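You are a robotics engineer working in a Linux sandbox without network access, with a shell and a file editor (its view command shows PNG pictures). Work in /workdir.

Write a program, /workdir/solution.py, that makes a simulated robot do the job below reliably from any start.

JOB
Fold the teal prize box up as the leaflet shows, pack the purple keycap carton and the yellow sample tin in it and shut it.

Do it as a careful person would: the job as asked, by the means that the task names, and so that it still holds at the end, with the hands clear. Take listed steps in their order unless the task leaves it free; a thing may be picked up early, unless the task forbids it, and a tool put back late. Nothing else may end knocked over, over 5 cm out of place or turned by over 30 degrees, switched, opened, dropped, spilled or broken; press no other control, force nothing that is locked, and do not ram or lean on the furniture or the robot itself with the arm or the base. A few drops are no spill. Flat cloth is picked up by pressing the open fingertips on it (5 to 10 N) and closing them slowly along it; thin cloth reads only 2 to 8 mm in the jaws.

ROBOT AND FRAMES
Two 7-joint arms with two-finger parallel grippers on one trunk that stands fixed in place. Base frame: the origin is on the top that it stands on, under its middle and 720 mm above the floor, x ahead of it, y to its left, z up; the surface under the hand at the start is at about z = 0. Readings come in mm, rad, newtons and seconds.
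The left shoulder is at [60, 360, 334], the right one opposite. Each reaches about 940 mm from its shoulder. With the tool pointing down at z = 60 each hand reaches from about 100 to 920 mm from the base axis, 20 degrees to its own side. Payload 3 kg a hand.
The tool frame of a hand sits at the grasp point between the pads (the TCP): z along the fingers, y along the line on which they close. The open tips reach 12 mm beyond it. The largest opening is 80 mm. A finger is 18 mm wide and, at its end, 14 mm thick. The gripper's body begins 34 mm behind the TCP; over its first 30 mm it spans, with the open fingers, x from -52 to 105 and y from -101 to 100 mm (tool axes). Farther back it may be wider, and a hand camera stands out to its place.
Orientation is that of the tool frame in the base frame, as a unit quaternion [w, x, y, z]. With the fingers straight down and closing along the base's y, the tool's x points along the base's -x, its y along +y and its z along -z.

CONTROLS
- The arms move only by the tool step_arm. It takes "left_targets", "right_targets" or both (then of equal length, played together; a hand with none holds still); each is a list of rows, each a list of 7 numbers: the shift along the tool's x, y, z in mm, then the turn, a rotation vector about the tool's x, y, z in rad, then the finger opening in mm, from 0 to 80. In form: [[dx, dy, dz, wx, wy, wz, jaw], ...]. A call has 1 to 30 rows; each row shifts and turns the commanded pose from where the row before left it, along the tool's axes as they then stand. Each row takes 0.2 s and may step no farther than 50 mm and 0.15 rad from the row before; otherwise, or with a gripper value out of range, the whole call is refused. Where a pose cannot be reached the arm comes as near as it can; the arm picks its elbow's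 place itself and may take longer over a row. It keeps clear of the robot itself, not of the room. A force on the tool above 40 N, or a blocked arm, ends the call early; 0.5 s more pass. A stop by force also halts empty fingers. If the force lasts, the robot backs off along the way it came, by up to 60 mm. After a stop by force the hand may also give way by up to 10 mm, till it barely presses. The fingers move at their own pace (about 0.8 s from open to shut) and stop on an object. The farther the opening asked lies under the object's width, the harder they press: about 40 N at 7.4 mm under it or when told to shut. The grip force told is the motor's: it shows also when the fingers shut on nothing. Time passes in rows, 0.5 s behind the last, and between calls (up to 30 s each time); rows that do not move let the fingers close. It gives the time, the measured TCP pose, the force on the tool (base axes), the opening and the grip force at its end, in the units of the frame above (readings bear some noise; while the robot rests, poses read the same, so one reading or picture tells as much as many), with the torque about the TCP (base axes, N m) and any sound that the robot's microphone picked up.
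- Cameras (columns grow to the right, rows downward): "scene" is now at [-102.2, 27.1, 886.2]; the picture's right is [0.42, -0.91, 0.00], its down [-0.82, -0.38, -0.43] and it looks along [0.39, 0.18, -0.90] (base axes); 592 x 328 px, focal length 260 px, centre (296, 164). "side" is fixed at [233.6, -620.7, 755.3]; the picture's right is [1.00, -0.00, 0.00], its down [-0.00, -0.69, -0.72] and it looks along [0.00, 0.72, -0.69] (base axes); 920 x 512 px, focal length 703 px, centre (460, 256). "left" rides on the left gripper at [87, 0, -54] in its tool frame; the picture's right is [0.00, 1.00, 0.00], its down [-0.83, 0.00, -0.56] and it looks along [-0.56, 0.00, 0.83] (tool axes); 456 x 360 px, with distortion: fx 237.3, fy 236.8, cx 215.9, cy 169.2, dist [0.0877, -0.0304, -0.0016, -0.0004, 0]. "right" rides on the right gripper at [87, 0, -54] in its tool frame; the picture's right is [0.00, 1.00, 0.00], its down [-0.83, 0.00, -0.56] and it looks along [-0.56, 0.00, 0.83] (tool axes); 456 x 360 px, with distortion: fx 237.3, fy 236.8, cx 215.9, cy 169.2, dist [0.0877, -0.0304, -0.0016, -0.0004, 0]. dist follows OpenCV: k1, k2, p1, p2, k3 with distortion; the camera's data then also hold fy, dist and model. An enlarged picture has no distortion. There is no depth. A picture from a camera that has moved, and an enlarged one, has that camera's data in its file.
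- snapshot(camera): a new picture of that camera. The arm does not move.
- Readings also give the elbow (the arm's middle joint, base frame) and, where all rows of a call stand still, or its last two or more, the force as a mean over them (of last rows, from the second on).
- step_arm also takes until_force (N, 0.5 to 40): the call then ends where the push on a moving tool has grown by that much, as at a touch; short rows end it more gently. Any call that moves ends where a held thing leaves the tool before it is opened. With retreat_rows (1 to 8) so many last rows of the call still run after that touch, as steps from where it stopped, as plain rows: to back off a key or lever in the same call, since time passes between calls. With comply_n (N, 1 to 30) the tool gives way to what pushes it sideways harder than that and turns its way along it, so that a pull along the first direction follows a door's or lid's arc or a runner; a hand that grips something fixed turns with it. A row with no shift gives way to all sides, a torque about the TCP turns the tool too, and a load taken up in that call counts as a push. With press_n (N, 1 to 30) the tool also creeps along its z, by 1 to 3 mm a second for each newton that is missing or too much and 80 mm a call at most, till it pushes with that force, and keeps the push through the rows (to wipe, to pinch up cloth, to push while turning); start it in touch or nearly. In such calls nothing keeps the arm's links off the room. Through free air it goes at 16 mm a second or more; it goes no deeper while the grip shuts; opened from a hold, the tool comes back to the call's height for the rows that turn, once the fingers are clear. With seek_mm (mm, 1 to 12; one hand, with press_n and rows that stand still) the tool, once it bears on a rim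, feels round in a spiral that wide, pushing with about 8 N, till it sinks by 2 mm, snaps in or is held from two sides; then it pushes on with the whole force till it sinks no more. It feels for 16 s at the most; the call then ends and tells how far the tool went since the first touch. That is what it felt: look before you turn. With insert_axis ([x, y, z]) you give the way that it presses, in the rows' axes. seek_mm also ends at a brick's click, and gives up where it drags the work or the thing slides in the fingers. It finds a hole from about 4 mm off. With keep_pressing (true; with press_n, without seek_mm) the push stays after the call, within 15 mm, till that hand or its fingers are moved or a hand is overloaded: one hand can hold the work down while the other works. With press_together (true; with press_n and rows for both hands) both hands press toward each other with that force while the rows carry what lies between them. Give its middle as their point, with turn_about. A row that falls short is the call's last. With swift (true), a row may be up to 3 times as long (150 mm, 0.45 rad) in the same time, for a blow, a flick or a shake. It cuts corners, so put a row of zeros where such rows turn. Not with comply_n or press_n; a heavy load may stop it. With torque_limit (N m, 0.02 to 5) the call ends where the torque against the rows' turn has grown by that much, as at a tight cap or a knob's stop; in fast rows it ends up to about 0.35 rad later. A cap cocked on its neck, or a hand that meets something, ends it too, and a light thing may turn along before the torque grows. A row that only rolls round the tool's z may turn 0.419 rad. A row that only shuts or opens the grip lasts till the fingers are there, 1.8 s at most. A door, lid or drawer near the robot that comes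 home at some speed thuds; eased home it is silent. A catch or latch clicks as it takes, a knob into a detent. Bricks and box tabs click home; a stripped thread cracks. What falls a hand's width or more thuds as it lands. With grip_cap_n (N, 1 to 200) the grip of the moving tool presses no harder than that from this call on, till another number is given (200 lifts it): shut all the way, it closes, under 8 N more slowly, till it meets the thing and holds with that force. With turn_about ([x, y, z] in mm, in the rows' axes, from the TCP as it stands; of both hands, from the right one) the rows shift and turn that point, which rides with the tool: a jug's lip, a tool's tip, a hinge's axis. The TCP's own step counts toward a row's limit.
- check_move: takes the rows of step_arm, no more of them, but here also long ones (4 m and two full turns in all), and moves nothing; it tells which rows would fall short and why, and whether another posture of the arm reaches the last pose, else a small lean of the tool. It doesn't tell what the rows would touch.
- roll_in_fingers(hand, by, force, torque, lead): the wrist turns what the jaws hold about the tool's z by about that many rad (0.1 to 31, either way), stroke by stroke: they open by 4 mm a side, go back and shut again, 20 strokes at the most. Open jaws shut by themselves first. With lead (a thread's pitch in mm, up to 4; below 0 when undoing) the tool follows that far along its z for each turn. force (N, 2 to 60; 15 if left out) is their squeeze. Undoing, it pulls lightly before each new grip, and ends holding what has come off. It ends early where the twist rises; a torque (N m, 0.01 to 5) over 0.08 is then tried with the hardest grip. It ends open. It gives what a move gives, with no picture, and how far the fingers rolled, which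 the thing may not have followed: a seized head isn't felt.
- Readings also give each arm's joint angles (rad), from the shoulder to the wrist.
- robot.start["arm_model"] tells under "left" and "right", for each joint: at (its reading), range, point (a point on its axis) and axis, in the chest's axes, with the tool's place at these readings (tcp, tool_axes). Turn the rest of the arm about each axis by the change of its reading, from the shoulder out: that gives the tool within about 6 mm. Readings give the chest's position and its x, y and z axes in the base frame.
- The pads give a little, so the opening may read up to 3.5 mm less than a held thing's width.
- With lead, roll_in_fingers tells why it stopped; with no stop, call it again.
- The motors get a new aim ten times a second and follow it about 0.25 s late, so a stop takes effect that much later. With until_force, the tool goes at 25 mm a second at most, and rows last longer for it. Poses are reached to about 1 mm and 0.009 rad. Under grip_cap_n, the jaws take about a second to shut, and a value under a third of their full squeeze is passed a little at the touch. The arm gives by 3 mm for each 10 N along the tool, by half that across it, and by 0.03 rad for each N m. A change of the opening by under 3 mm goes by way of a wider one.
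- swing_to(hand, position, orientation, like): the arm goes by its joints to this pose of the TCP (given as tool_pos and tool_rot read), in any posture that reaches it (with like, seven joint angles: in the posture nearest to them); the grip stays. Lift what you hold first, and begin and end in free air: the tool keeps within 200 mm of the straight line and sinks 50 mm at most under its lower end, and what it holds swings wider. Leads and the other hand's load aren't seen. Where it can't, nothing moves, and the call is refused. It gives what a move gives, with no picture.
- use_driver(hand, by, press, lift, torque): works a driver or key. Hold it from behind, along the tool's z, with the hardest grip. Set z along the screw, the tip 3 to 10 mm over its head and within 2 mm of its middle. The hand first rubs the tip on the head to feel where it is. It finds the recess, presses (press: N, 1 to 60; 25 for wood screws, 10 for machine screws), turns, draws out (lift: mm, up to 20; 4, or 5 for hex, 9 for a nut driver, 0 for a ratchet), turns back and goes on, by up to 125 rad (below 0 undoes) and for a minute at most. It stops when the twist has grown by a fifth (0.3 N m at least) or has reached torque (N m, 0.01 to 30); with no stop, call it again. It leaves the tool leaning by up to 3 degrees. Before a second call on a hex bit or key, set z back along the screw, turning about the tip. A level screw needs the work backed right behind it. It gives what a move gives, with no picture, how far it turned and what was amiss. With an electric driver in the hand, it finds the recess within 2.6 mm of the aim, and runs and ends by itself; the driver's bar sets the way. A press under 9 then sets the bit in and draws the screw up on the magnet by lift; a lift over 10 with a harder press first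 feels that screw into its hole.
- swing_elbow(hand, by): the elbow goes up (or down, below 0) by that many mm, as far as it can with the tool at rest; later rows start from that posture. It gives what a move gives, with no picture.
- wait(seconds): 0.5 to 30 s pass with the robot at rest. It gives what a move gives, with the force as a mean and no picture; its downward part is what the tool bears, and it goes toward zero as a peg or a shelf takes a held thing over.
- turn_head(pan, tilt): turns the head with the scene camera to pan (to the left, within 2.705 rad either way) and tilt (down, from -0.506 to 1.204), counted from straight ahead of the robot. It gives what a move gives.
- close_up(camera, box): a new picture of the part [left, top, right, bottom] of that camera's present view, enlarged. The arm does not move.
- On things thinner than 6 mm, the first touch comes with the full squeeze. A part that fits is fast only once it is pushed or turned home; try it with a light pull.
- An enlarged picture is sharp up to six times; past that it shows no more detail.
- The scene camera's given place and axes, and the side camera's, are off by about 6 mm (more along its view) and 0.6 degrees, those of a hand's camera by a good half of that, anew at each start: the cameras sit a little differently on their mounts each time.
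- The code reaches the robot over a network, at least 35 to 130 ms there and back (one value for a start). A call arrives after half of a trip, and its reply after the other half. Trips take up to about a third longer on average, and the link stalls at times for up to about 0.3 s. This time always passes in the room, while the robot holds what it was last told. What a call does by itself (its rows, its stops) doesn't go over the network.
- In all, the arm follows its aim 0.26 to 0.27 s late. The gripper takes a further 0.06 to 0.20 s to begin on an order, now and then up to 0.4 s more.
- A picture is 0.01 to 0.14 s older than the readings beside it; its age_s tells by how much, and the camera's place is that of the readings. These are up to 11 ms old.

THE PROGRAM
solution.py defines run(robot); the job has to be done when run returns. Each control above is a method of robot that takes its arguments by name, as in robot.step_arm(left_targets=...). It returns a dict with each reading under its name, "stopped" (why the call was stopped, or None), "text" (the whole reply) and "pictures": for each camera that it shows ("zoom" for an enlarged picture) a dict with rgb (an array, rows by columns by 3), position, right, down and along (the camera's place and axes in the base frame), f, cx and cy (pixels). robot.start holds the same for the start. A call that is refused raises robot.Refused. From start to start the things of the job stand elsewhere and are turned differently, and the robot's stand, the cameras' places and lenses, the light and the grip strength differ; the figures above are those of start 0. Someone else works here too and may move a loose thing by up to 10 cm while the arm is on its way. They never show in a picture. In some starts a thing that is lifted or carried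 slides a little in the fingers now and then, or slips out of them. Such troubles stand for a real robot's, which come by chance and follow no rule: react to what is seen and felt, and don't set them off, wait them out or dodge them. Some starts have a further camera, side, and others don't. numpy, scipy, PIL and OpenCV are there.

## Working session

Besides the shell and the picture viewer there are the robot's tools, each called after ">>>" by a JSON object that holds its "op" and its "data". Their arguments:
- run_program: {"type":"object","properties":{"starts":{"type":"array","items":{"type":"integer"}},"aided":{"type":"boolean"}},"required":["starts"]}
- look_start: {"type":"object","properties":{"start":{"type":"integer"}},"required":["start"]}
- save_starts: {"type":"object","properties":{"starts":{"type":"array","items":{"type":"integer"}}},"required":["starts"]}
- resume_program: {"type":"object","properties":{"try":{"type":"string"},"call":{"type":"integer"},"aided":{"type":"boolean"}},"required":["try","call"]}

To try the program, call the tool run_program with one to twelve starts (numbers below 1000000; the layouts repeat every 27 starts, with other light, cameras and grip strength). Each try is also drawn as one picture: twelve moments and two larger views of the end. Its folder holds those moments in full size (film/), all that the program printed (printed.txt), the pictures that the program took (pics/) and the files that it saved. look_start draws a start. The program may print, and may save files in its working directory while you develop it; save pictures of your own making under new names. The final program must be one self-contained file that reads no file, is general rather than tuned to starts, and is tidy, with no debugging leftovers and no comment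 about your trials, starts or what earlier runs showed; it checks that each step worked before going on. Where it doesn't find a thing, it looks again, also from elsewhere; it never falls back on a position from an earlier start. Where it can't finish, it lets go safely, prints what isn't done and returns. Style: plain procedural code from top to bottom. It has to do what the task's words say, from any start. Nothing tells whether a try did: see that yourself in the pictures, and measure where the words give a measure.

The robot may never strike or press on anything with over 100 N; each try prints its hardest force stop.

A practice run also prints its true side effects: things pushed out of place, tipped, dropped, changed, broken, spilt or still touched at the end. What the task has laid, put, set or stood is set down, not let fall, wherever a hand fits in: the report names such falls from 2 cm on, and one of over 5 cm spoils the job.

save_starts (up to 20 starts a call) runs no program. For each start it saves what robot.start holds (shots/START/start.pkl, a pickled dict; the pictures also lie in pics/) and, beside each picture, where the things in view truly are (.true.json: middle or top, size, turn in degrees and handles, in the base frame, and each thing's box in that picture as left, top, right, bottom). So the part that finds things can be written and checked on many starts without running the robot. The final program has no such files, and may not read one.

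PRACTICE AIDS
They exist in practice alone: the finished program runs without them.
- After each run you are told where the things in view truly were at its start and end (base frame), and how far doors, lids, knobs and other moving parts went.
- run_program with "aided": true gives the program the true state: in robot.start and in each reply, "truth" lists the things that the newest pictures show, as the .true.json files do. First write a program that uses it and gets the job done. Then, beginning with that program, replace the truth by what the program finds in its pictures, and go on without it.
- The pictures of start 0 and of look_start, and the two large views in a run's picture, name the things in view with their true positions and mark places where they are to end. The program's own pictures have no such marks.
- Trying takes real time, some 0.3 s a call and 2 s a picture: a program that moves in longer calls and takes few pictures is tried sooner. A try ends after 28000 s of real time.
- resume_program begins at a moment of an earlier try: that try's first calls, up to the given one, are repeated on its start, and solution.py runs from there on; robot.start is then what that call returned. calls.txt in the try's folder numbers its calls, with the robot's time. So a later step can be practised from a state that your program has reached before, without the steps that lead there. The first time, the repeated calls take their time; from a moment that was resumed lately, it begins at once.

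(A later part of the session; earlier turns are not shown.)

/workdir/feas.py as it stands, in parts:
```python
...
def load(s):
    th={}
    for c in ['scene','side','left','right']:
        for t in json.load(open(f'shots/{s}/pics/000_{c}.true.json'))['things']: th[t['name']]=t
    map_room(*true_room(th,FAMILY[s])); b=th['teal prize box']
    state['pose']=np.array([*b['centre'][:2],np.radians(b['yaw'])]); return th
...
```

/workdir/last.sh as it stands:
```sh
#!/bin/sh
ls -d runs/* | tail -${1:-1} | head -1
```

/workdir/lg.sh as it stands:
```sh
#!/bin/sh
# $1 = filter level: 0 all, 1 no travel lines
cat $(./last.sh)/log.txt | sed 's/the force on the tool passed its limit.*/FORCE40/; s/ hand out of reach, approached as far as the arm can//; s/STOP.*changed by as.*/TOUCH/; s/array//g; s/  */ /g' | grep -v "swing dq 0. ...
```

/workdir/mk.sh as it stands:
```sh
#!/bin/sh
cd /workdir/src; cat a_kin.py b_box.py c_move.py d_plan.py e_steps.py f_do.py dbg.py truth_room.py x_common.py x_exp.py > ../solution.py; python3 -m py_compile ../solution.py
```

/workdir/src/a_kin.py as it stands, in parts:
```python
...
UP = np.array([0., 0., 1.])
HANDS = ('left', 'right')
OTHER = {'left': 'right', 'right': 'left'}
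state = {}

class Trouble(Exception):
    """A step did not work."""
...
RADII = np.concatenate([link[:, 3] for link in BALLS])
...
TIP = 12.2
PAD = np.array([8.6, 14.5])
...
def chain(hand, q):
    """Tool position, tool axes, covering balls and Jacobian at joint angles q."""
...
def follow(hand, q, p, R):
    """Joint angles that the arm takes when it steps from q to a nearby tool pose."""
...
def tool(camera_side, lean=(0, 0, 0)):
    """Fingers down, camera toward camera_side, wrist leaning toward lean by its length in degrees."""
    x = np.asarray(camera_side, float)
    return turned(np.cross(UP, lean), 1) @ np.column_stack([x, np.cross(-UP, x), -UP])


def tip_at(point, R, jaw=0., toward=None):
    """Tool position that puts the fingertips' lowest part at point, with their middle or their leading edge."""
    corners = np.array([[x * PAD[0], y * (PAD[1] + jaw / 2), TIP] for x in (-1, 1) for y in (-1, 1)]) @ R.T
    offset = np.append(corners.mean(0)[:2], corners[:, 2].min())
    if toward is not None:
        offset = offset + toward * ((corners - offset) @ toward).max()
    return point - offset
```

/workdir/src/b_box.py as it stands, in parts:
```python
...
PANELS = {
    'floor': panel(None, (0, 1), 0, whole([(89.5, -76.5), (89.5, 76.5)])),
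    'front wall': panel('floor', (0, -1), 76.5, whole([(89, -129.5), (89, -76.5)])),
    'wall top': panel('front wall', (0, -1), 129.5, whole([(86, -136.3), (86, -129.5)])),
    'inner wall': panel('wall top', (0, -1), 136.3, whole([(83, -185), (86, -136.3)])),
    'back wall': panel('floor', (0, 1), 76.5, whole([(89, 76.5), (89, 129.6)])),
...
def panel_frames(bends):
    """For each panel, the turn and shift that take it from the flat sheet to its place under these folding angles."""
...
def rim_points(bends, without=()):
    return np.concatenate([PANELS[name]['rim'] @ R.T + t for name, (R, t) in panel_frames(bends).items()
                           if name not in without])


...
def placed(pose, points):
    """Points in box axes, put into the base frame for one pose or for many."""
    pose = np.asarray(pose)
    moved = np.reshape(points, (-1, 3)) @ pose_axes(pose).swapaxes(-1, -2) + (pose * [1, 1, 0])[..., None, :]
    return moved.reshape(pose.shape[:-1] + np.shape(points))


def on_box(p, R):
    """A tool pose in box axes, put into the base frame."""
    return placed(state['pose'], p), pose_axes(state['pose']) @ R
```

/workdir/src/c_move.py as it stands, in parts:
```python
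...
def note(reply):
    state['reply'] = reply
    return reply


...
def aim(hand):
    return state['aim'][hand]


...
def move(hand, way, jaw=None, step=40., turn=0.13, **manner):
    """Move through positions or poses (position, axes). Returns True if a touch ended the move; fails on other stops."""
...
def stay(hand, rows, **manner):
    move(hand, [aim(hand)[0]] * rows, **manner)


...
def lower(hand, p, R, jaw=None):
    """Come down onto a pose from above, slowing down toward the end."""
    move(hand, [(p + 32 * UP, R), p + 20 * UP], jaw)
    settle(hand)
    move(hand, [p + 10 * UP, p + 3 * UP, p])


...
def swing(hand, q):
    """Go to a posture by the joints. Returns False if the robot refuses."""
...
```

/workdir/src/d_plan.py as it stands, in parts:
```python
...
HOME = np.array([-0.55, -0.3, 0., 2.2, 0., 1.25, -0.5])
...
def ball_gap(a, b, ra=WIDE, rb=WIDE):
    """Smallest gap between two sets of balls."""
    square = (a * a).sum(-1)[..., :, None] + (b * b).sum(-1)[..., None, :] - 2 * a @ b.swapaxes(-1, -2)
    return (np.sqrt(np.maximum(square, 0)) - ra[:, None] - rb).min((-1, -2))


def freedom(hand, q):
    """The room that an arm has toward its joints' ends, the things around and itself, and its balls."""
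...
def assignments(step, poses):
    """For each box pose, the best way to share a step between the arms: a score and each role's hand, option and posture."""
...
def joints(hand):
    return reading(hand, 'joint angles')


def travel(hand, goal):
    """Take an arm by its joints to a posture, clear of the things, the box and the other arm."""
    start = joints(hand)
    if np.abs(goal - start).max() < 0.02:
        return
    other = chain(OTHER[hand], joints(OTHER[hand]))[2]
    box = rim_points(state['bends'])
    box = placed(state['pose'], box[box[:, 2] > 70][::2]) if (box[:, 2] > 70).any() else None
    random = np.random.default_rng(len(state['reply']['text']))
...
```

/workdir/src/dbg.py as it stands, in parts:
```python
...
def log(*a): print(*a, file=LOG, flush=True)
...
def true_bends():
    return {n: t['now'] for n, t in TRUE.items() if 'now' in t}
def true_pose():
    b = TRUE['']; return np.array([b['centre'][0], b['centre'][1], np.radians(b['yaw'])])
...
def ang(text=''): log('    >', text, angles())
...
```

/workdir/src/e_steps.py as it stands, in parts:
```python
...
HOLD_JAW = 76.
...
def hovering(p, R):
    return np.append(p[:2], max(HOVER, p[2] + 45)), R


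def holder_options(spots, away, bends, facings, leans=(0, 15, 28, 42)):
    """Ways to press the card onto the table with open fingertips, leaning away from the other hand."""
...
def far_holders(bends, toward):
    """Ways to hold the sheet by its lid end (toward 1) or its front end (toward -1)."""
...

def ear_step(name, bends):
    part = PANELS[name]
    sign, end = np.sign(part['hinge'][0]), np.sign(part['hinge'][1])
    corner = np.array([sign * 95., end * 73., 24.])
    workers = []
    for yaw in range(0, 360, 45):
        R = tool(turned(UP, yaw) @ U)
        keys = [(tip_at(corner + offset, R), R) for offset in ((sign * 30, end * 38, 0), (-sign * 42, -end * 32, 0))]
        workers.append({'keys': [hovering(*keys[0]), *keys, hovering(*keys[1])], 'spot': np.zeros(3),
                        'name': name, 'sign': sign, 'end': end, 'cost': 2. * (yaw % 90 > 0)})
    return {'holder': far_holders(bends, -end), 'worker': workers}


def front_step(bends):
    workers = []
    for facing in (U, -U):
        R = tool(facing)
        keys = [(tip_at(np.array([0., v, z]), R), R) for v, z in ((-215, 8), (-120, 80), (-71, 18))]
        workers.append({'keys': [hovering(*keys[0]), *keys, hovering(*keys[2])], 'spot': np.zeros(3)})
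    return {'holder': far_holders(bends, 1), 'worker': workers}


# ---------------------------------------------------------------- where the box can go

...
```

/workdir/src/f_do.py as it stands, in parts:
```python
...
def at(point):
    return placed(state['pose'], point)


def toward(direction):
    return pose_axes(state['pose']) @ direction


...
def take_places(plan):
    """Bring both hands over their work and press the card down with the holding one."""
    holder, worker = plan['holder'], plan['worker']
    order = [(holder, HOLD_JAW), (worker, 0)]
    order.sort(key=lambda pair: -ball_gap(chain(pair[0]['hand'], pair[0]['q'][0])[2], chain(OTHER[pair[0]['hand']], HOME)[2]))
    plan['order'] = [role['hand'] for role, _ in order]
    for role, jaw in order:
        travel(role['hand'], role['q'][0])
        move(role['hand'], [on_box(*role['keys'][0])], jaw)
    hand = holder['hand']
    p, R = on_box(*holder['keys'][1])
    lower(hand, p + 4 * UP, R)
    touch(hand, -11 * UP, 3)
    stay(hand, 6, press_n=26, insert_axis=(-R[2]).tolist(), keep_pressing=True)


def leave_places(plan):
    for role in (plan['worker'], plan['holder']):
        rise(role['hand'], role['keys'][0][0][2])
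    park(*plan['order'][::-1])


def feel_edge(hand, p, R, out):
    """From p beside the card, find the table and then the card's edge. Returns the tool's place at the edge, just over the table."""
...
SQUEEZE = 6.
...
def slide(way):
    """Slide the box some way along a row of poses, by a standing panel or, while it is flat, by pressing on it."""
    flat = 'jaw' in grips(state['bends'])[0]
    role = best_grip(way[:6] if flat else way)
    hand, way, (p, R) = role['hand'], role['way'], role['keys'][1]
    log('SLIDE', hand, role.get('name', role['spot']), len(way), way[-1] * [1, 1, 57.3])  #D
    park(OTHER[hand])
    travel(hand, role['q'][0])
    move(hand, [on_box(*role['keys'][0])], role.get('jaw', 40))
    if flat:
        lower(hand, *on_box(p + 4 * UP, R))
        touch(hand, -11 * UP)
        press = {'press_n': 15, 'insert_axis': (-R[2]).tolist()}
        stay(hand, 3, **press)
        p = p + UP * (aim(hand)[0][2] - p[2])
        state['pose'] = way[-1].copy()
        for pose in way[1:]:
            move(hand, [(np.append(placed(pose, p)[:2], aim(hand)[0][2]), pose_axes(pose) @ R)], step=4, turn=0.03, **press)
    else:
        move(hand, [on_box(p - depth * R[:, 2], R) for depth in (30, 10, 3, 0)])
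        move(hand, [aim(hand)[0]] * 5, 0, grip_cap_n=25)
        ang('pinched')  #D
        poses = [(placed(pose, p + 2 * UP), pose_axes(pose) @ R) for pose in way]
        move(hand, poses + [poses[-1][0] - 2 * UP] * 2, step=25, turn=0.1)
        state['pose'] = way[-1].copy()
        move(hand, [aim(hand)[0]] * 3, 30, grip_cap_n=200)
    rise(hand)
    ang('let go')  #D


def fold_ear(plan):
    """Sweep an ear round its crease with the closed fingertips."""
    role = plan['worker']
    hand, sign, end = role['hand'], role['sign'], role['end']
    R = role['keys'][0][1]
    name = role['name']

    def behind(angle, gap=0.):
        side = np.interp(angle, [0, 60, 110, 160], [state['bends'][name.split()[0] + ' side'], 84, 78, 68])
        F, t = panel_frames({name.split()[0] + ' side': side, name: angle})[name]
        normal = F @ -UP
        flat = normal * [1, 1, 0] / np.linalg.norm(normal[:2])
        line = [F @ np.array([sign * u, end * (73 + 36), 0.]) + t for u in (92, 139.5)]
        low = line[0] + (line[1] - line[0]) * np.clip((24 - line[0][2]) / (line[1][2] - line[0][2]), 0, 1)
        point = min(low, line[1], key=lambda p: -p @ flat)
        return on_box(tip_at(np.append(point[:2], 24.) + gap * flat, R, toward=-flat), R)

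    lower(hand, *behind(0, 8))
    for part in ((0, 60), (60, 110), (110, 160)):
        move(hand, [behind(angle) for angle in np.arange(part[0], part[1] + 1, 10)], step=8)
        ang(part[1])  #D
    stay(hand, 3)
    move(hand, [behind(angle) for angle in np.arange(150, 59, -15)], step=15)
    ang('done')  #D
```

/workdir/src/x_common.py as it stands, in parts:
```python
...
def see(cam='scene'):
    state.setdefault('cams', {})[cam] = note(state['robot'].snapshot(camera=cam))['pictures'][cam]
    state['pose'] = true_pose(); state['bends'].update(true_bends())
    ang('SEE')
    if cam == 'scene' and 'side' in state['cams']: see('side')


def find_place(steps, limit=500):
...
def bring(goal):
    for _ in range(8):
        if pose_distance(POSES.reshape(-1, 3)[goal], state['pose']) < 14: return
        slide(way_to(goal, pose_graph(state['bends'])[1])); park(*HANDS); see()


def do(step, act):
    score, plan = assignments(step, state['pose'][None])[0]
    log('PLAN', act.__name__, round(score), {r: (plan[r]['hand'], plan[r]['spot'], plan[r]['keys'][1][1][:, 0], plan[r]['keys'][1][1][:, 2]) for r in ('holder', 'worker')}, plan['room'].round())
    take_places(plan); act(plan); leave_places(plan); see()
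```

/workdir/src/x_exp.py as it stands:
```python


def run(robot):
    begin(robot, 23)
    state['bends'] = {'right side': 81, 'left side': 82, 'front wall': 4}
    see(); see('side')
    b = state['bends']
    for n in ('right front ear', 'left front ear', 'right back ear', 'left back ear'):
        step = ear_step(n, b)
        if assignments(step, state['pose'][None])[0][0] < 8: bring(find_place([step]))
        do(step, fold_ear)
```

View /workdir/start0/pics/000_side.png

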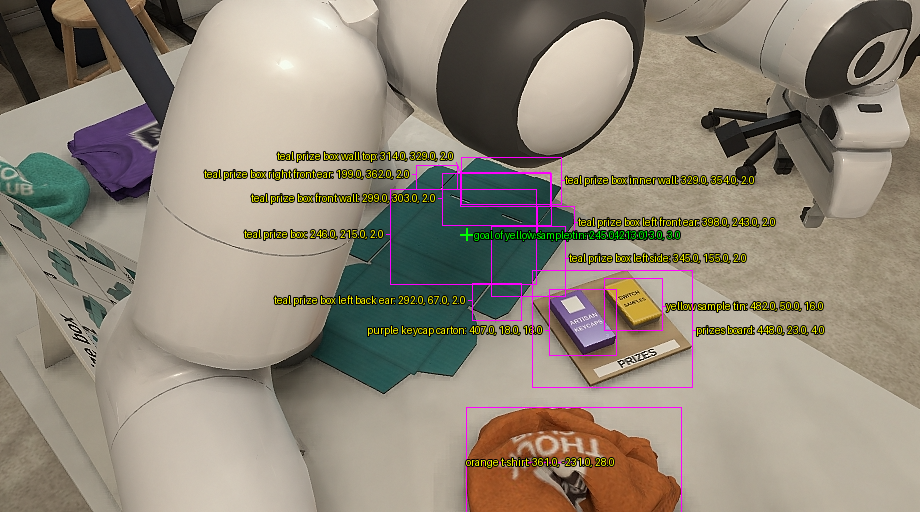

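>>> {"op": "resume_program", "data": {"try": "029_start23", "call": 275, "aided": true}}

```text
start 23: the program crashed; ended at 627 s after 21 calls; force stops 1, the hardest at 40 N; side effects: prize box right front ear is still touched; picture: runs/031_start23/film.png
truly, at the start (base frame, mm): teal prize box middle [121.0, 161.0, 2.0], turned -83.0 degrees; purple keycap carton middle [94.0, 625.0, 16.0], turned -34.0 degrees; teal prize box inside top [122.0, 161.0, 3.0], turned -83.0 degrees; yellow sample tin middle [162.0, 579.0, 16.0], turned -34.0 degrees; prizes board middle [121.0, 593.0, 4.0], turned -34.0 degrees; leaflet middle [648.0, 267.0, 133.0], turned -90.0 degrees; teal prize box right lid wing middle [336.0, 80.0, 2.0], turned to 0.0 degrees (shut 90.0, open 0.0); teal prize box lid flap middle [413.0, 195.0, 2.0], turned to -0.0 degrees (shut 90.0, open 0.0); orange t-shirt middle [358.0, 668.0, 28.0]; teal t-shirt middle [606.0, -289.0, 28.0]; teal prize box lid middle [321.0, 184.0, 2.0], turned to -0.0 degrees (shut 90.0, open 0.0); folded purple t-shirt middle [370.0, -281.0, 31.0], turned -89.0 degrees; teal prize box right back ear middle [236.0, 57.0, 2.0], turned to 0.0 degrees (shut 90.0, open 0.0); folded purple t-shirt middle [364.0, -276.0, 10.0], turned -91.0 degrees
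truly, at the end (base frame, mm): teal prize box middle [264.0, 42.0, 2.0], turned 43.0 degrees; purple keycap carton middle [94.0, 625.0, 16.0], turned -34.0 degrees; teal prize box inside top [263.0, 43.0, 3.0], turned 43.0 degrees; yellow sample tin middle [162.0, 579.0, 16.0], turned -34.0 degrees; teal prize box right front ear middle [393.0, 23.0, 28.0], turned to 17.0 degrees (shut 90.0, open 0.0); teal prize box lid middle [128.0, 189.0, 2.0], turned to 0.0 degrees (shut 90.0, open 0.0); teal prize box back wall middle [194.0, 117.0, 2.0], turned to 0.0 degrees (shut 90.0, open 0.0); teal prize box right lid wing middle [203.0, 263.0, 2.0], turned to 1.0 degrees (shut 90.0, open 0.0); teal prize box right back ear middle [261.0, 179.0, 28.0], turned to -1.0 degrees (shut 90.0, open 0.0); teal prize box right side middle [331.0, 103.0, 28.0], turned to 88.3 degrees (shut 90.0, open 0.0); teal prize box front wall middle [335.0, -34.0, 2.0], turned to -0.2 degrees (shut 90.0, open 0.0); teal prize box wall top middle [355.0, -56.0, 2.0], turned to 0.7 degrees (shut 90.0, open 0.0); teal prize box left lid wing middle [48.0, 120.0, 2.0], turned to 0.8 degrees (shut 90.0, open 0.0); teal prize box inner wall middle [375.0, -78.0, 2.0], turned to 1.2 degrees (shut 90.0, open 0.0); teal prize box left back ear middle [124.0, 51.0, 27.0], turned to -7.1 degrees (shut 90.0, open 0.0); teal prize box lid flap middle [64.0, 258.0, 2.0], turned to 0.5 degrees (shut 90.0, open 0.0)
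truly, parts that move: teal prize box right lid wing turns from 90 (shut) to 0 (open) degrees: 0 at the start, 0 to 1 on the way, 1 at the end; teal prize box lid flap turns from 90 (shut) to 0 (open) degrees: -0 at the start, -0 to 0.5 on the way, 0.5 at the end; teal prize box lid turns from 90 (shut) to 0 (open) degrees: -0 at the start, -0 to 0.9 on the way, 0 at the end; teal prize box right back ear turns from 90 (shut) to 0 (open) degrees: 0 at the start, -1.1 to 0 on the way, -1 at the end; teal prize box right side turns from 90 (shut) to 0 (open) degrees: 80.3 at the start, 79.8 to 119.6 on the way, 88.3 at the end; teal prize box right front ear turns from 90 (shut) to 0 (open) degrees: -4.4 at the start, -4.4 to 17.4 on the way, 17 at the end; teal prize box back wall turns from 90 (shut) to 0 (open) degrees: -0.1 at the start, -0.1 to 1.5 on the way, 0 at the end; teal prize box front wall turns from 90 (shut) to 0 (open) degrees: 4.1 at the start, -8.5 to 4.1 on the way, -0.2 at the end
Traceback (most recent call last):
  File "solution.py", line 954, in run
    do(step, fold_ear)
    ~~^^^^^^^^^^^^^^^^
  File "solution.py", line 943, in do
    take_places(plan); act(plan); leave_places(plan); see()
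                       ~~~^^^^^^
  File "solution.py", line 828, in fold_ear
    move(hand, [behind(angle) for angle in np.arange(part[0], part[1] + 1, 10)], step=8)
    ~~~~^^^^^^^^^^^^^^^^^^^^^^^^^^^^^^^^^^^^^^^^^^^^^^^^^^^^^^^^^^^^^^^^^^^^^^^^^^^^^^^^
  File "solution.py", line 254, in move
    raise Trouble('the %s hand was stopped or fell short' % hand)
<run_path>.Trouble: the left hand was stopped or fell short
```

```bash
cd /workdir; ./lg.sh 0 200; ls runs/031_start23 runs/031_start23/film
```

```text
 > SEE @[[304, 46, 2], 50, 0]
 > SEE @[[304, 46, 2], 50, 0]
PLAN fold_ear 21 {'holder': ('right', ([ 0., 185., 0.]), ([1., 0., 0.]), ([ 0., 0., -1.])), 'worker': ('left', ([0., 0., 0.]), ([1., 0., 0.]), ([ 0., 0., -1.]))} 24.0
 t604 l [ 125.1 -111.1 104.8] e [ 0.1 -0.1 -0.2] F [ 0.2 -0.1 -0.1] j 0.1 
 t610 r swing dq 0.15 e [-0.3 -0.2 0.5] 
 t614 r [ -0.6 184.9 105.3] e [-0.6 -0.1 0.3] F [ 0.2 0.3 -0.6] j 75.9 
 t615 r [ -0.2 184.6 39.9] e [-0.2 -0.4 0.7] F [-0.1 0. 0.6] j 75.9 
 t616 r [ 0.4 184.5 18.9] e [ 0.4 -0.5 -0.3] F [ 0.1 -0.8 -0.4] j 75.9 
 t618 r [ 0.2 184.6 15.4] e [ 0.2 -0.4 0. ] F [-0.8 -0.6 0.8] j 75.9 TOUCH
 t620 r [ 0.5 185. 15. ] e [0.5 0. 0. ] F [-7.2 -5.8 27. ] j 75.3 
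 t621 l [ 116. -109.9 55.6] e [ 0.6 -0.9 -0.6] F [ 0.3 -0.1 0.4] j 0.1 
 t622 l [ 115. -109.4 35.9] e [-0.4 -0.4 -0.3] F [-0.5 0.3 0. ] j 0.1 
 t624 l [ 75.7 -110.3 37.5] e [ 2.9 -3.4 1.3] F [ 7.3 -6.1 1.6] j 0.1 
 > 60 BW=2 FW=-8 IW=2 LBE=-7 LFE=-7 LS=82 L=1 RBE=-1 RFE=17 RS=120 WT=3 @[[301, 45, 6], 49, 2]
 t627 l [ 56.8 -89.2 41.3] e [0. 0. 0.] F [0. 0.4 0.6] j 0.1 STOP row 7 (right hand): FORCE40
runs/031_start23:
calls.txt
film
film.png
full.txt
log.txt
pics
printed.txt
solution.py

runs/031_start23/film:
00_587s.png
01_587s.png
02_587s.png
03_587s.png
04_587s.png
05_591s.png
06_591s.png
07_623s.png
08_623s.png
09_623s.png
10_627s.png
11_627s.png
```

View /workdir/runs/031_start23/film.png

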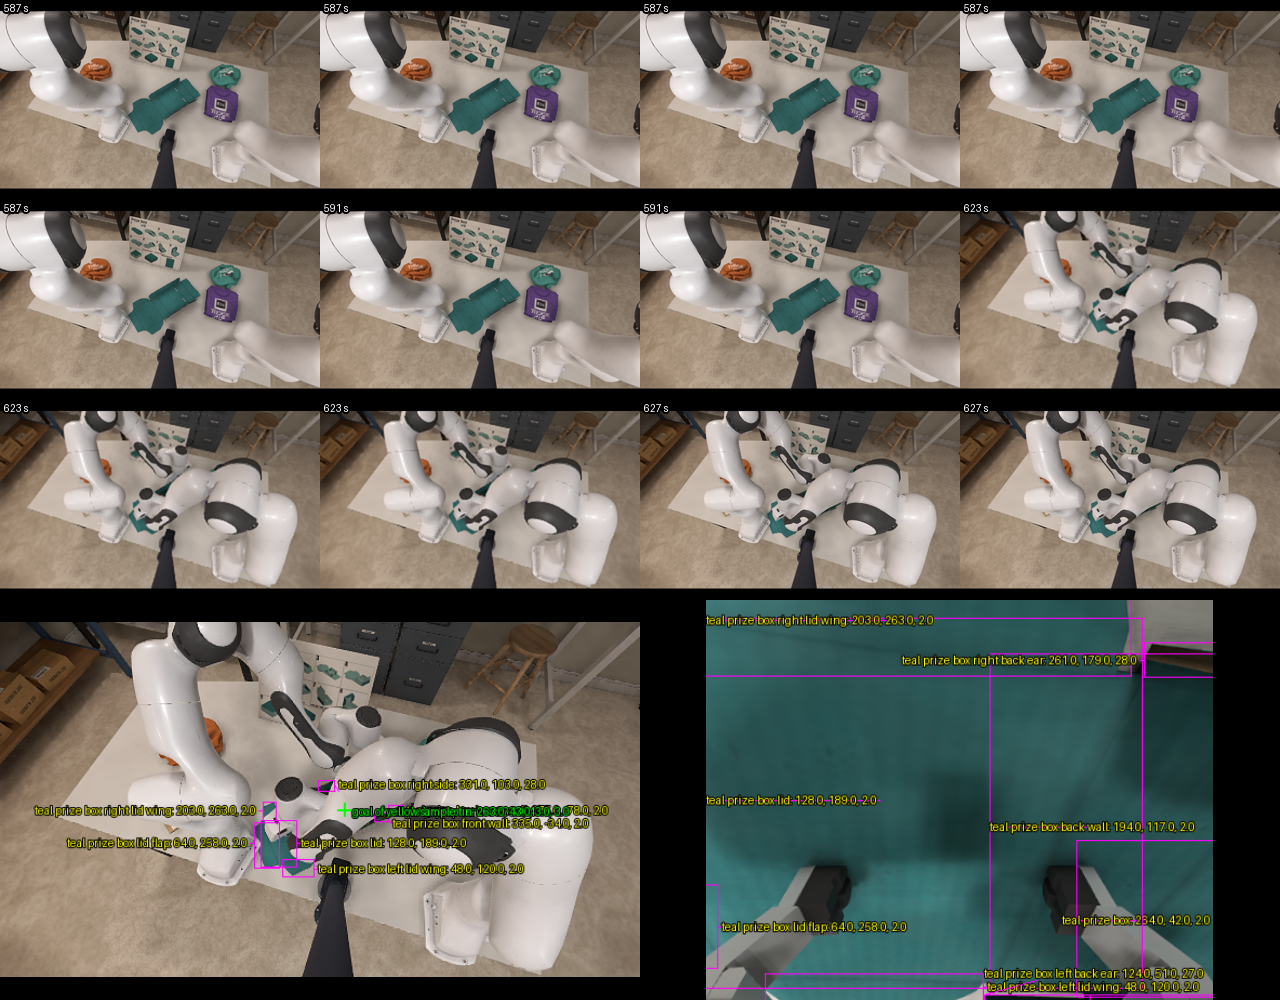

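```bash
cd /workdir && python3 - <<'E'
s=open('src/e_steps.py').read()
a=s.index('def ear_step'); b=s.index('def front_step')
s=s[:a]+'''def on_ear(name, angle, facing, side=83.):
    """Tool pose that has an ear between the fingers when it stands at this angle."""
    ear = PANELS[name]
    wall = PANELS[ear['parent']]
    F, t = panel_frames({ear['parent']: side, name: angle})[name]
    x, z = facing * ear['out'], -wall['out']
    return F @ (131 * wall['out'] + 114 * ear['out'] + 1.5 * UP) + t, F @ np.column_stack([x, np.cross(z, x), z])


def ear_step(name, bends):
    workers = []
    for facing in (1, -1):
        keys = [on_ear(name, angle, facing) for angle in (0, 45, 90, 148, 90)]
        workers.append({'keys': [hovering(*keys[0]), *keys, hovering(*keys[-1])], 'spot': np.zeros(3), 'name': name, 'facing': facing})
    return {'holder': far_holders(bends, -PANELS[name]['out'][1]), 'worker': workers}


'''+s[b:]
open('src/e_steps.py','w').write(s)
s=open('src/f_do.py').read()
a=s.index('def fold_ear')
s=s[:a]+'''def fold_ear(plan):
    """Take an ear loosely between the fingers and swing it round its crease, far enough for it to stay."""
    role = plan['worker']
    hand = role['hand']

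    def arc(start, end):
        return [on_box(*on_ear(role['name'], angle, role['facing'])) for angle in np.linspace(start, end, int(abs(end - start) / 7) + 2)]

    p, R = arc(0, 0)[0]
    move(hand, [aim(hand)[0]], 44)
    lower(hand, p, R)
    stay(hand, 3)
    move(hand, [p] * 4, 4.5)
    ang('forked')  #D
    move(hand, arc(0, 50))
    ang(50)  #D
    move(hand, arc(50, 100))
    ang(100)  #D
    move(hand, arc(100, 148))
    note(state['robot'].wait(seconds=5))
    ang('peak')  #D
    move(hand, arc(148, 88))
    move(hand, [aim(hand)[0]] * 2, 22)
    ang('done')  #D
'''
open('src/f_do.py','w').write(s)
s=open('src/x_common.py').read()
s=s.replace("    state['pose'] = true_pose(); state['bends'].update(true_bends())\n    ang('SEE')\n    if cam == 'scene' and 'side' in state['cams']: see('side')","    state['pose'] = true_pose(); state['bends'].update(true_bends())\n    if cam == 'scene' and 'side' in state['cams']: see('side')\n    else: ang('SEE')")
open('src/x_common.py','w').write(s)
E
./mk.sh; cat runs/031_start23/calls.txt | sed -n '270,285p'; ls runs/031_start23/pics; grep -n "head" runs/031_start23/full.txt | head -3
```

```text
270 579.9 s step_arm
271 580.9 s step_arm
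272 582.9 s swing_to
273 584.9 s swing_to
274 587.1 s swing_to
275 586.9 s snapshot
276 591.4 s snapshot
277 591.5 s snapshot
278 597.2 s swing_to
279 599.0 s swing_to
280 601.4 s swing_to
281 602.3 s swing_to
282 603.5 s step_arm
283 606.0 s swing_to
284 608.3 s swing_to
285 610.1 s swing_to
325_scene.json
325_scene.png
326_scene.json
326_scene.png
327_side.json
327_side.png
26:head pan, tilt: [0.3, 1.148]
48:head pan, tilt: [0.3, 1.148]
70:head pan, tilt: [0.3, 1.148]
```

>>> {"op": "resume_program", "data": {"try": "029_start23", "call": 275, "aided": true}}

```text
start 23: the program crashed; ended at 641 s after 30 calls; force stops 0; side effects: none; picture: runs/032_start23/film.png
truly, at the start (base frame, mm): teal prize box middle [121.0, 161.0, 2.0], turned -83.0 degrees; purple keycap carton middle [94.0, 625.0, 16.0], turned -34.0 degrees; teal prize box inside top [122.0, 161.0, 3.0], turned -83.0 degrees; yellow sample tin middle [162.0, 579.0, 16.0], turned -34.0 degrees; prizes board middle [121.0, 593.0, 4.0], turned -34.0 degrees; leaflet middle [648.0, 267.0, 133.0], turned -90.0 degrees; teal prize box right lid wing middle [336.0, 80.0, 2.0], turned to 0.0 degrees (shut 90.0, open 0.0); teal prize box lid flap middle [413.0, 195.0, 2.0], turned to -0.0 degrees (shut 90.0, open 0.0); orange t-shirt middle [358.0, 668.0, 28.0]; teal t-shirt middle [606.0, -289.0, 28.0]; teal prize box lid middle [321.0, 184.0, 2.0], turned to -0.0 degrees (shut 90.0, open 0.0); folded purple t-shirt middle [370.0, -281.0, 31.0], turned -89.0 degrees; teal prize box right back ear middle [236.0, 57.0, 2.0], turned to 0.0 degrees (shut 90.0, open 0.0); folded purple t-shirt middle [364.0, -276.0, 10.0], turned -91.0 degrees
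truly, at the end (base frame, mm): teal prize box middle [304.0, 46.0, 2.0], turned 50.0 degrees; purple keycap carton middle [94.0, 625.0, 16.0], turned -34.0 degrees; teal prize box inside top [303.0, 47.0, 3.0], turned 50.0 degrees; yellow sample tin middle [162.0, 579.0, 16.0], turned -34.0 degrees; teal prize box right front ear middle [406.0, 48.0, 33.0], turned to 82.8 degrees (shut 90.0, open 0.0); teal prize box lid middle [150.0, 176.0, 2.0], turned to 0.7 degrees (shut 90.0, open 0.0); teal prize box right side middle [365.0, 119.0, 28.0], turned to 78.4 degrees (shut 90.0, open 0.0); teal prize box front wall middle [383.0, -20.0, 4.0], turned to 5.7 degrees (shut 90.0, open 0.0); teal prize box wall top middle [406.0, -39.0, 7.0], turned to -1.2 degrees (shut 90.0, open 0.0); teal prize box inner wall middle [429.0, -58.0, 9.0], turned to -0.9 degrees (shut 90.0, open 0.0); teal prize box back wall middle [225.0, 113.0, 2.0], turned to -0.9 degrees (shut 90.0, open 0.0); teal prize box lid flap middle [78.0, 236.0, 2.0], turned to 0.1 degrees (shut 90.0, open 0.0); teal prize box right lid wing middle [215.0, 258.0, 2.0], turned to 0.1 degrees (shut 90.0, open 0.0); teal prize box left lid wing middle [80.0, 97.0, 2.0], turned to 0.2 degrees (shut 90.0, open 0.0); teal prize box right back ear middle [287.0, 185.0, 28.0], turned to -0.8 degrees (shut 90.0, open 0.0); teal prize box left back ear middle [164.0, 38.0, 28.0], turned to -7.1 degrees (shut 90.0, open 0.0)
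truly, parts that move: teal prize box right lid wing turns from 90 (shut) to 0 (open) degrees: 0 at the start, 0 to 0.1 on the way, 0.1 at the end; teal prize box lid flap turns from 90 (shut) to 0 (open) degrees: -0 at the start, -0 to 0.1 on the way, 0.1 at the end; teal prize box lid turns from 90 (shut) to 0 (open) degrees: -0 at the start, -0 to 1.1 on the way, 0.7 at the end; teal prize box right back ear turns from 90 (shut) to 0 (open) degrees: 0 at the start, -0.8 to 0 on the way, -0.8 at the end; teal prize box right side turns from 90 (shut) to 0 (open) degrees: 80.3 at the start, 78.4 to 87.2 on the way, 78.4 at the end; teal prize box right front ear turns from 90 (shut) to 0 (open) degrees: -4.4 at the start, -4.4 to 143.3 on the way, 82.8 at the end; teal prize box wall top turns from 90 (shut) to 0 (open) degrees: -1.2 at the start, -1.2 to -1.2 on the way, -1.2 at the end; teal prize box front wall turns from 90 (shut) to 0 (open) degrees: 4.1 at the start, 2.3 to 5.7 on the way, 5.7 at the end
Traceback (most recent call last):
  File "solution.py", line 958, in run
    do(step, fold_ear)
    ~~^^^^^^^^^^^^^^^^
  File "solution.py", line 947, in do
    take_places(plan); act(plan); leave_places(plan); see()
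                                  ~~~~~~~~~~~~^^^^^^
  File "solution.py", line 696, in leave_places
    park(*plan['order'][::-1])
    ~~~~^^^^^^^^^^^^^^^^^^^^^^
  File "solution.py", line 482, in park
    travel(hand, HOME)
    ~~~~~~^^^^^^^^^^^^
  File "solution.py", line 477, in travel
    raise Trouble('the %s arm has no free way' % hand)
<run_path>.Trouble: the right arm has no free way
```

```bash
cd /workdir && ./lg.sh 1 200
```

```text
 > SEE @[[304, 46, 2], 50, 0]
 > SEE @[[304, 46, 2], 50, 0]
PLAN fold_ear 22 {'holder': ('right', ([ 0., 200., 0.]), ([ 0., -1., 0.]), ([ 0., 0., -1.])), 'worker': ('left', ([0., 0., 0.]), ([0., 1., 0.]), ([-0.1, 0. , -1. ]))} 32.0
 t613 r [ 0.8 199.5 14.8] e [ 0.8 -0.5 0. ] F [-6.3 -4.8 26.1] j 75.5 
 > forked FW=2 IW=-1 LBE=-7 LFE=-7 LS=82 RBE=-1 RFE=-3 RS=87 WT=-1 @[[304, 46, 2], 50, 0]
 > 50 FW=6 IW=-1 LBE=-7 LFE=-7 LS=82 RBE=-1 RFE=48 RS=85 WT=-1 @[[304, 47, 2], 50, 0]
 > 100 FW=6 IW=-1 LBE=-7 LFE=-7 LS=82 RBE=-1 RFE=98 RS=83 WT=-1 @[[304, 47, 2], 50, 0]
 > peak BW=-2 FW=6 IW=-1 LBE=-7 LFE=-7 LS=82 L=1 RBE=-1 RFE=143 RS=79 WT=-1 @[[304, 47, 2], 50, 0]
 > done BW=-1 FW=6 IW=-1 LBE=-7 LFE=-7 LS=82 L=1 RBE=-1 RFE=83 RS=78 WT=-1 @[[304, 47, 2], 50, 0]
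```

```bash
cd /workdir && cat feas.py | head -30; tail -30 runs/032_start23/full.txt | grep -E "joint angles|tool_pos"; ./lg.sh 0 | tail -12
```

```text
import sys,json,time
exec(''.join(open('src/'+f).read() for f in ['a_kin.py','b_box.py','c_move.py','d_plan.py','e_steps.py','truth_room.py']))
np.set_printoptions(precision=1,suppress=True,linewidth=200)
def load(s):
    th={}
    for c in ['scene','side','left','right']:
        for t in json.load(open(f'shots/{s}/pics/000_{c}.true.json'))['things']: th[t['name']]=t
    map_room(*true_room(th,FAMILY[s])); b=th['teal prize box']
    state['pose']=np.array([*b['centre'][:2],np.radians(b['yaw'])]); return th
def steps():
    b={}; out=[]
    def add(n,st): out.append((n,st,dict(b)))
    add('fw',flat_step('front wall',50,b))
    add('Rs',flat_step('right side',132,b)); add('Ls',flat_step('left side',132,b))
    add('Rw0',flat_step('right lid wing',170,b)); add('Lw0',flat_step('left lid wing',170,b)); add('fl0',flat_step('lid flap',170,b))
    b['front wall']=20; b['right side']=76; add('Ls2',flat_step('left side',132,b)); b['left side']=76
    for n in ('right front ear','left front ear','right back ear','left back ear'): add(n[0]+n.split()[1][0]+'e',ear_step(n,b)); b[n]=85
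    add('front',front_step(b)); b.update({n:90 for n in PANELS if any(w in n for w in('side','ear','front wall','top','inner'))})
    add('Rw',flat_step('right lid wing',170,b)); b['right lid wing']=100; add('Lw',flat_step('left lid wing',170,b)); b['left lid wing']=100
    add('fl',flat_step('lid flap',170,b))
    return out
if __name__=='__main__':
  ST=steps(); print([(n,len(s['holder']),len(s['worker'])) for n,s,b in ST])
  for s in map(int,sys.argv[1:]):
    t=time.time(); load(s); print('start',s,state['pose'],'room %.1fs'%(time.time()-t))
    for n,st,b in ST:
        t=time.time(); here=assignments(st,state['pose'][None])[0]; t1=time.time()
        eff,bef,room=pose_graph(b); t2=time.time()
        I=np.nonzero((room>8)&np.isfinite(eff))[0]; P=POSES.reshape(-1,3)
        J=np.random.default_rng(0).permutation(I)[:400]
left_tool_pos: [395.3, 38.9, 104.0]
left_joint angles: [-0.222, 0.337, 0.888, 2.512, -0.319, 0.44, -1.307]
right_tool_pos: [151.5, 174.2, 105.3]
right_joint angles: [1.328, 0.358, 0.07, 2.251, -0.047, 0.534, -1.007]
 t623 l [ 64. -98.9 46.4] e [ 0.6 0.4 -0.1] F [ 1.3 -0.3 -1. ] j 5.5 
 > 50 FW=6 IW=-1 LBE=-7 LFE=-7 LS=82 RBE=-1 RFE=48 RS=85 WT=-1 @[[304, 47, 2], 50, 0]
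 t625 l [ 54.1 -65.8 47.7] e [-0.4 0. 0.1] F [ 0.4 -0.6 0.2] j 5.4 
 > 100 FW=6 IW=-1 LBE=-7 LFE=-7 LS=82 RBE=-1 RFE=98 RS=83 WT=-1 @[[304, 47, 2], 50, 0]
 t628 l [ 72.2 -38.4 45.2] e [-0.8 -0.2 -0.1] F [0.3 0.5 0.3] j 5.0 
 > peak BW=-2 FW=6 IW=-1 LBE=-7 LFE=-7 LS=82 L=1 RBE=-1 RFE=143 RS=79 WT=-1 @[[304, 47, 2], 50, 0]
 t636 l [ 53.1 -74.1 47.6] e [-0.7 0.4 -0.1] F [0.1 0.2 0.2] j 4.3 
 t637 l [ 53.1 -73.9 47.6] e [-0.8 0.6 -0.1] F [-0.5 1. 0. ] j 22.4 
 > done BW=-1 FW=6 IW=-1 LBE=-7 LFE=-7 LS=82 L=1 RBE=-1 RFE=83 RS=78 WT=-1 @[[304, 47, 2], 50, 0]
 t638 l [ 53.5 -74.7 104.4] e [-0.4 -0.2 -0.6] F [-0.1 0.7 -0.5] j 22.4 
 t640 r [ -0.6 200.3 94.2] e [ -0.6 0.3 -10.8] F [ 0.3 0.1 -0.2] j 75.8 
 t640 r [ 0.2 199.2 105.3] e [ 0.2 -0.8 0.3] F [ 0.1 0.5 -0.5] j 75.8 
```

```bash
cd /workdir && python3 - <<'E'
s=open('src/d_plan.py').read()
a=s.index('def travel')
s=s[:a]+'''def find_route(hand, start, goal, other):
    """Postures that take an arm from start to goal, clear of the things, the box and the other arm's posture; or None."""
    other = chain(OTHER[hand], other)[2]
    box = rim_points(state['bends'])
    box = placed(state['pose'], box[box[:, 2] > 70][::2])
    random = state['random']

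    def spare_along(routes):
        q = routes[:, :-1, None] + np.linspace(0, 1, 56 // (routes.shape[1] - 1))[:, None] * np.diff(routes, axis=1)[:, :, None]
        q = q.reshape(len(routes), -1, 7)
        room, balls = freedom(hand, q)
        room = np.min([room, ball_gap(balls, other), (balls[..., 2] - RADII).min(-1) - 62], 0)
        if len(box):
            room = np.minimum(room, ball_gap(balls, box, RADII, np.full(len(box), 8.)))
        done = np.cumsum(np.abs(np.diff(q, axis=1, prepend=q[:, :1])).max(-1), 1)
        wanted = np.minimum(np.minimum(room[:, :1] - 3 + 60 * done, room[:, -1:] - 3 + 60 * (done[:, -1:] - done)), 25)
        return room - wanted, done[:, -1]

    routes = np.linspace(start, goal, 5)[None]
    for attempt in range(14):
        spare, length = spare_along(routes)
        if spare.min(1).max() > -attempt:
            route = routes[np.where(spare.min(1) > -attempt, length, np.inf).argmin()]
            for kept in ([0, 4], [0, 1, 4], [0, 3, 4], [0, 2, 4], [0, 1, 3, 4], [0, 1, 2, 4], [0, 2, 3, 4]):
                if spare_along(route[None, kept])[0].min() > -attempt:
                    return route[kept]
            return route
        best = routes[np.argsort(length * (3 - np.minimum(spare, 0).mean(1)) - spare.min(1) / 4)[:5]]
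        varied = best[random.integers(len(best), size=40)]
        varied[:, 1:4] += random.normal(size=(40, 3, 7)) * random.choice([0, 0.05, 0.15, 0.3], (40, 3, 1))
        lifted = [follow(hand, np.tile(q, (30, 1)), chain(hand, q)[0] + UP * random.uniform(0, 150, (30, 1)), chain(hand, q)[1])
                  for q in (start, goal)]
        pull = random.uniform(0, 1, (30, 1)) * min(attempt, 1)
        middle = (1 - pull) * (lifted[0] + lifted[1]) / 2 + pull * HOME + random.normal(0, 0.1 * min(attempt, 6), (30, 7))
        fresh = np.stack([np.tile(start, (30, 1)), lifted[0], middle, lifted[1], np.tile(goal, (30, 1))], 1)
        routes = np.concatenate([best, varied, fresh])
    return None


def travel(goals):
    """Take the arms by their joints to these postures, one after the other; by way of their rest posture if need be."""
    for _ in range(4):
        now = {hand: joints(hand) for hand in HANDS}
        moves = [(hand, q) for hand, q in goals.items() if np.abs(q - now[hand]).max() > 0.02]
        orders = [moves, moves[::-1]][:len(moves) or 1] + [[(hand, HOME)] + order for hand in HANDS for order in (moves, moves[::-1])
                                                           if order and order[0][0] != hand and np.abs(now[hand] - HOME).max() > 0.2]
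        for order in orders:
            postures, routes = dict(now), []
            for hand, q in order:
                route = find_route(hand, postures[hand], q, postures[OTHER[hand]])
                if route is None:
                    break
                postures[hand] = q
                routes.append((hand, route))
            else:
                break
        else:
            break
        if all(swing(hand, q) for hand, route in routes for q0, q1 in zip(route, route[1:])
               for q in np.linspace(q0, q1, int(np.abs(q1 - q0).max() / 1.4) + 2)[1:]):
            return
    raise Trouble('the arms have no free way')


def park():
    travel({hand: HOME for hand in sorted(HANDS, key=lambda hand: np.abs(joints(hand) - HOME)[:2].sum())})
'''
open('src/d_plan.py','w').write(s)
s=open('src/a_kin.py').read()
s=s.replace("state = {}","state = {'random': np.random.default_rng(0)}")
open('src/a_kin.py','w').write(s)
s=open('src/f_do.py').read()
a=s.index("    order = [(holder"); b=s.index("    hand = holder['hand']")
s=s[:a]+'''    travel({role['hand']: role['q'][0] for role in sorted((holder, worker), key=lambda role: -np.abs(role['q'][0] - HOME)[:2].sum())})
    move(holder['hand'], [on_box(*holder['keys'][0])], HOLD_JAW)
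    move(worker['hand'], [on_box(*worker['keys'][0])], worker.get('jaw', 0))
'''+s[b:]
s=s.replace("    park(*plan['order'][::-1])\n","")
s=s.replace("    park(OTHER[hand])\n    travel(hand, role['q'][0])\n","    travel({OTHER[hand]: HOME, hand: role['q'][0]})\n")
s=s.replace("    move(hand, [aim(hand)[0]], 44)\n","")
open('src/f_do.py','w').write(s)
s=open('src/e_steps.py').read()
s=s.replace("'name': name, 'facing': facing})","'name': name,\n                        'facing': facing, 'jaw': 44})")
open('src/e_steps.py','w').write(s)
s=open('src/x_common.py').read()
s=s.replace("park(*HANDS); see()","park(); see()").replace("leave_places(plan); see()","leave_places(plan); state['pose'] = true_pose(); state['bends'].update(true_bends())")
open('src/x_common.py','w').write(s)
E
cat > tmp/t1.py <<'E'
import sys; sys.argv=['x']
exec(open('feas.py').read().split("if __name__")[0])
load(23); state['pose']=np.array([304,46,np.radians(50)]); state['bends']={'right side':81,'left side':81}
L=np.array([-0.222, 0.337, 0.888, 2.512, -0.319, 0.44, -1.307]);R=np.array([1.328, 0.358, 0.07, 2.251, -0.047, 0.534, -1.007])
for a in (('right',R,HOME,L),('left',L,HOME,R),('right',R,HOME,HOME),('left',L,HOME,HOME)):
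    t=time.time(); r=find_route(*a); print(a[0],None if r is None else len(r),time.time()-t)
E
python3 tmp/t1.py; ./mk.sh
```

```text
right 4 1.310734510421753
left 3 1.5401334762573242
right 2 0.007398843765258789
left 3 0.1767725944519043
```

```bash
cd /workdir && python3 - <<'E'
s=open('src/e_steps.py').read()
a=s.index('def front_step'); b=s.index('# ---------------------------------------------------------------- where the box')
s=s[:a]+'''def on_inner_wall(front, inner, along, off=1.5):
    """A point behind the inner wall when the front wall and the inner wall stand at these angles to the table."""
    F, t = panel_frames({'front wall': front, 'wall top': (inner - front) / 2, 'inner wall': (inner - front) / 2})['inner wall']
    return F @ [0, -136.3 - along, 1.5 - off] + t


def front_step(bends):
    workers = []
    for facing in (U, -U):
        R = tool(facing)
        keys = [(tip_at(np.array([0., v, z]), R), R) for v, z in ((-206, 0), (-215, 8), (-125, 75), (-73, 18))]
        workers.append({'keys': [hovering(*keys[0]), *keys, hovering(*keys[-1])], 'spot': -206 * V})
    holders = holder_options([116 * V], V, bends, (V, -V)) + [dict(option, cost=option['cost'] + 8) for option in far_holders(bends, 1)]
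    return {'holder': holders, 'worker': workers}


'''+s[b:]
open('src/e_steps.py','w').write(s)
s=open('src/f_do.py').read()
s+='''

def fold_front(plan):
    """Roll the front wall, its top and the inner wall over the ears, then pinch them together so that the tabs catch."""
    role = plan['worker']
    hand, out = role['hand'], toward(-V)
    p, R = on_box(*role['keys'][1])
    edge = feel_edge(hand, p, R, out)
    error = out * ((edge - p) @ out + 6)
    log('    edge error', error @ out)  #D

    def pin(angle, squeeze):
        return edge + toward(on_inner_wall(0, angle, 48.7 - squeeze) - on_inner_wall(0, 0, 48.7))

    move(hand, [pin(0, squeeze) for squeeze in (2, 4, SQUEEZE, SQUEEZE)])
    ang('squeezed')  #D
    move(hand, [pin(angle, SQUEEZE + angle / 50) for angle in (1, 2.5, 5, 8, 11, 15)])
    ang('15')  #D
    move(hand, [pin(angle, SQUEEZE + angle / 50) for angle in np.linspace(19, 45, 7)])
    ang('45')  #D
    move(hand, [pin(angle, SQUEEZE + angle / 50) for angle in np.linspace(49, 70, 6)])
    ang('lifted')  #D
    move(hand, [pin(angle, (angle - 70) * 0.15) for angle in np.linspace(70, 24, 6)] + [pin(24, -6) + 30 * out])
    ang('rest')  #D
    jaw = 44.

    def pusher(corner):
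        return at(corner + TIP * UP - (PAD[1] + jaw / 2) * V) + error

    def behind(front, inner):
        return pusher(on_inner_wall(front, inner, 48.7) - 15 * UP if inner < 90 else on_inner_wall(front, inner, 33.7))

    move(hand, [behind(0, 24) + 10 * out] * 4 + [behind(0, 24) + 3 * out], jaw)
    fronts, inners = (0, 8, 20, 33, 42, 60, 78, 90, 92), (24, 40, 60, 80, 90, 115, 140, 165, 180)
    for low, high in ((24, 60), (60, 90), (90, 135), (135, 180)):
        move(hand, [behind(np.interp(inner, inners, fronts), inner) for inner in np.arange(low, high + 1, 3)[1:]])
        ang(high)  #D
    for z in (45, 32, 18):
        move(hand, [pusher(np.array([0, -36., z]))], step=3)
        ang(z)  #D
    middle = at(np.array([0, -73., 18 + TIP])) + error
    for jaw in (30, 20, 14, 8, 0):
        move(hand, [middle] * 3, jaw)
        ang(jaw)  #D
    move(hand, [middle] * 3, 30)
    ang('done')  #D
'''
open('src/f_do.py','w').write(s)
s=open('src/x_exp.py').read()
s+='''    park(); see()
    step = front_step(b)
    if assignments(step, state['pose'][None])[0][0] < 8: bring(find_place([step]))
    do(step, fold_front)
    park(); see()
'''
open('src/x_exp.py','w').write(s)
E
./mk.sh
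```

```text
(no output)
```

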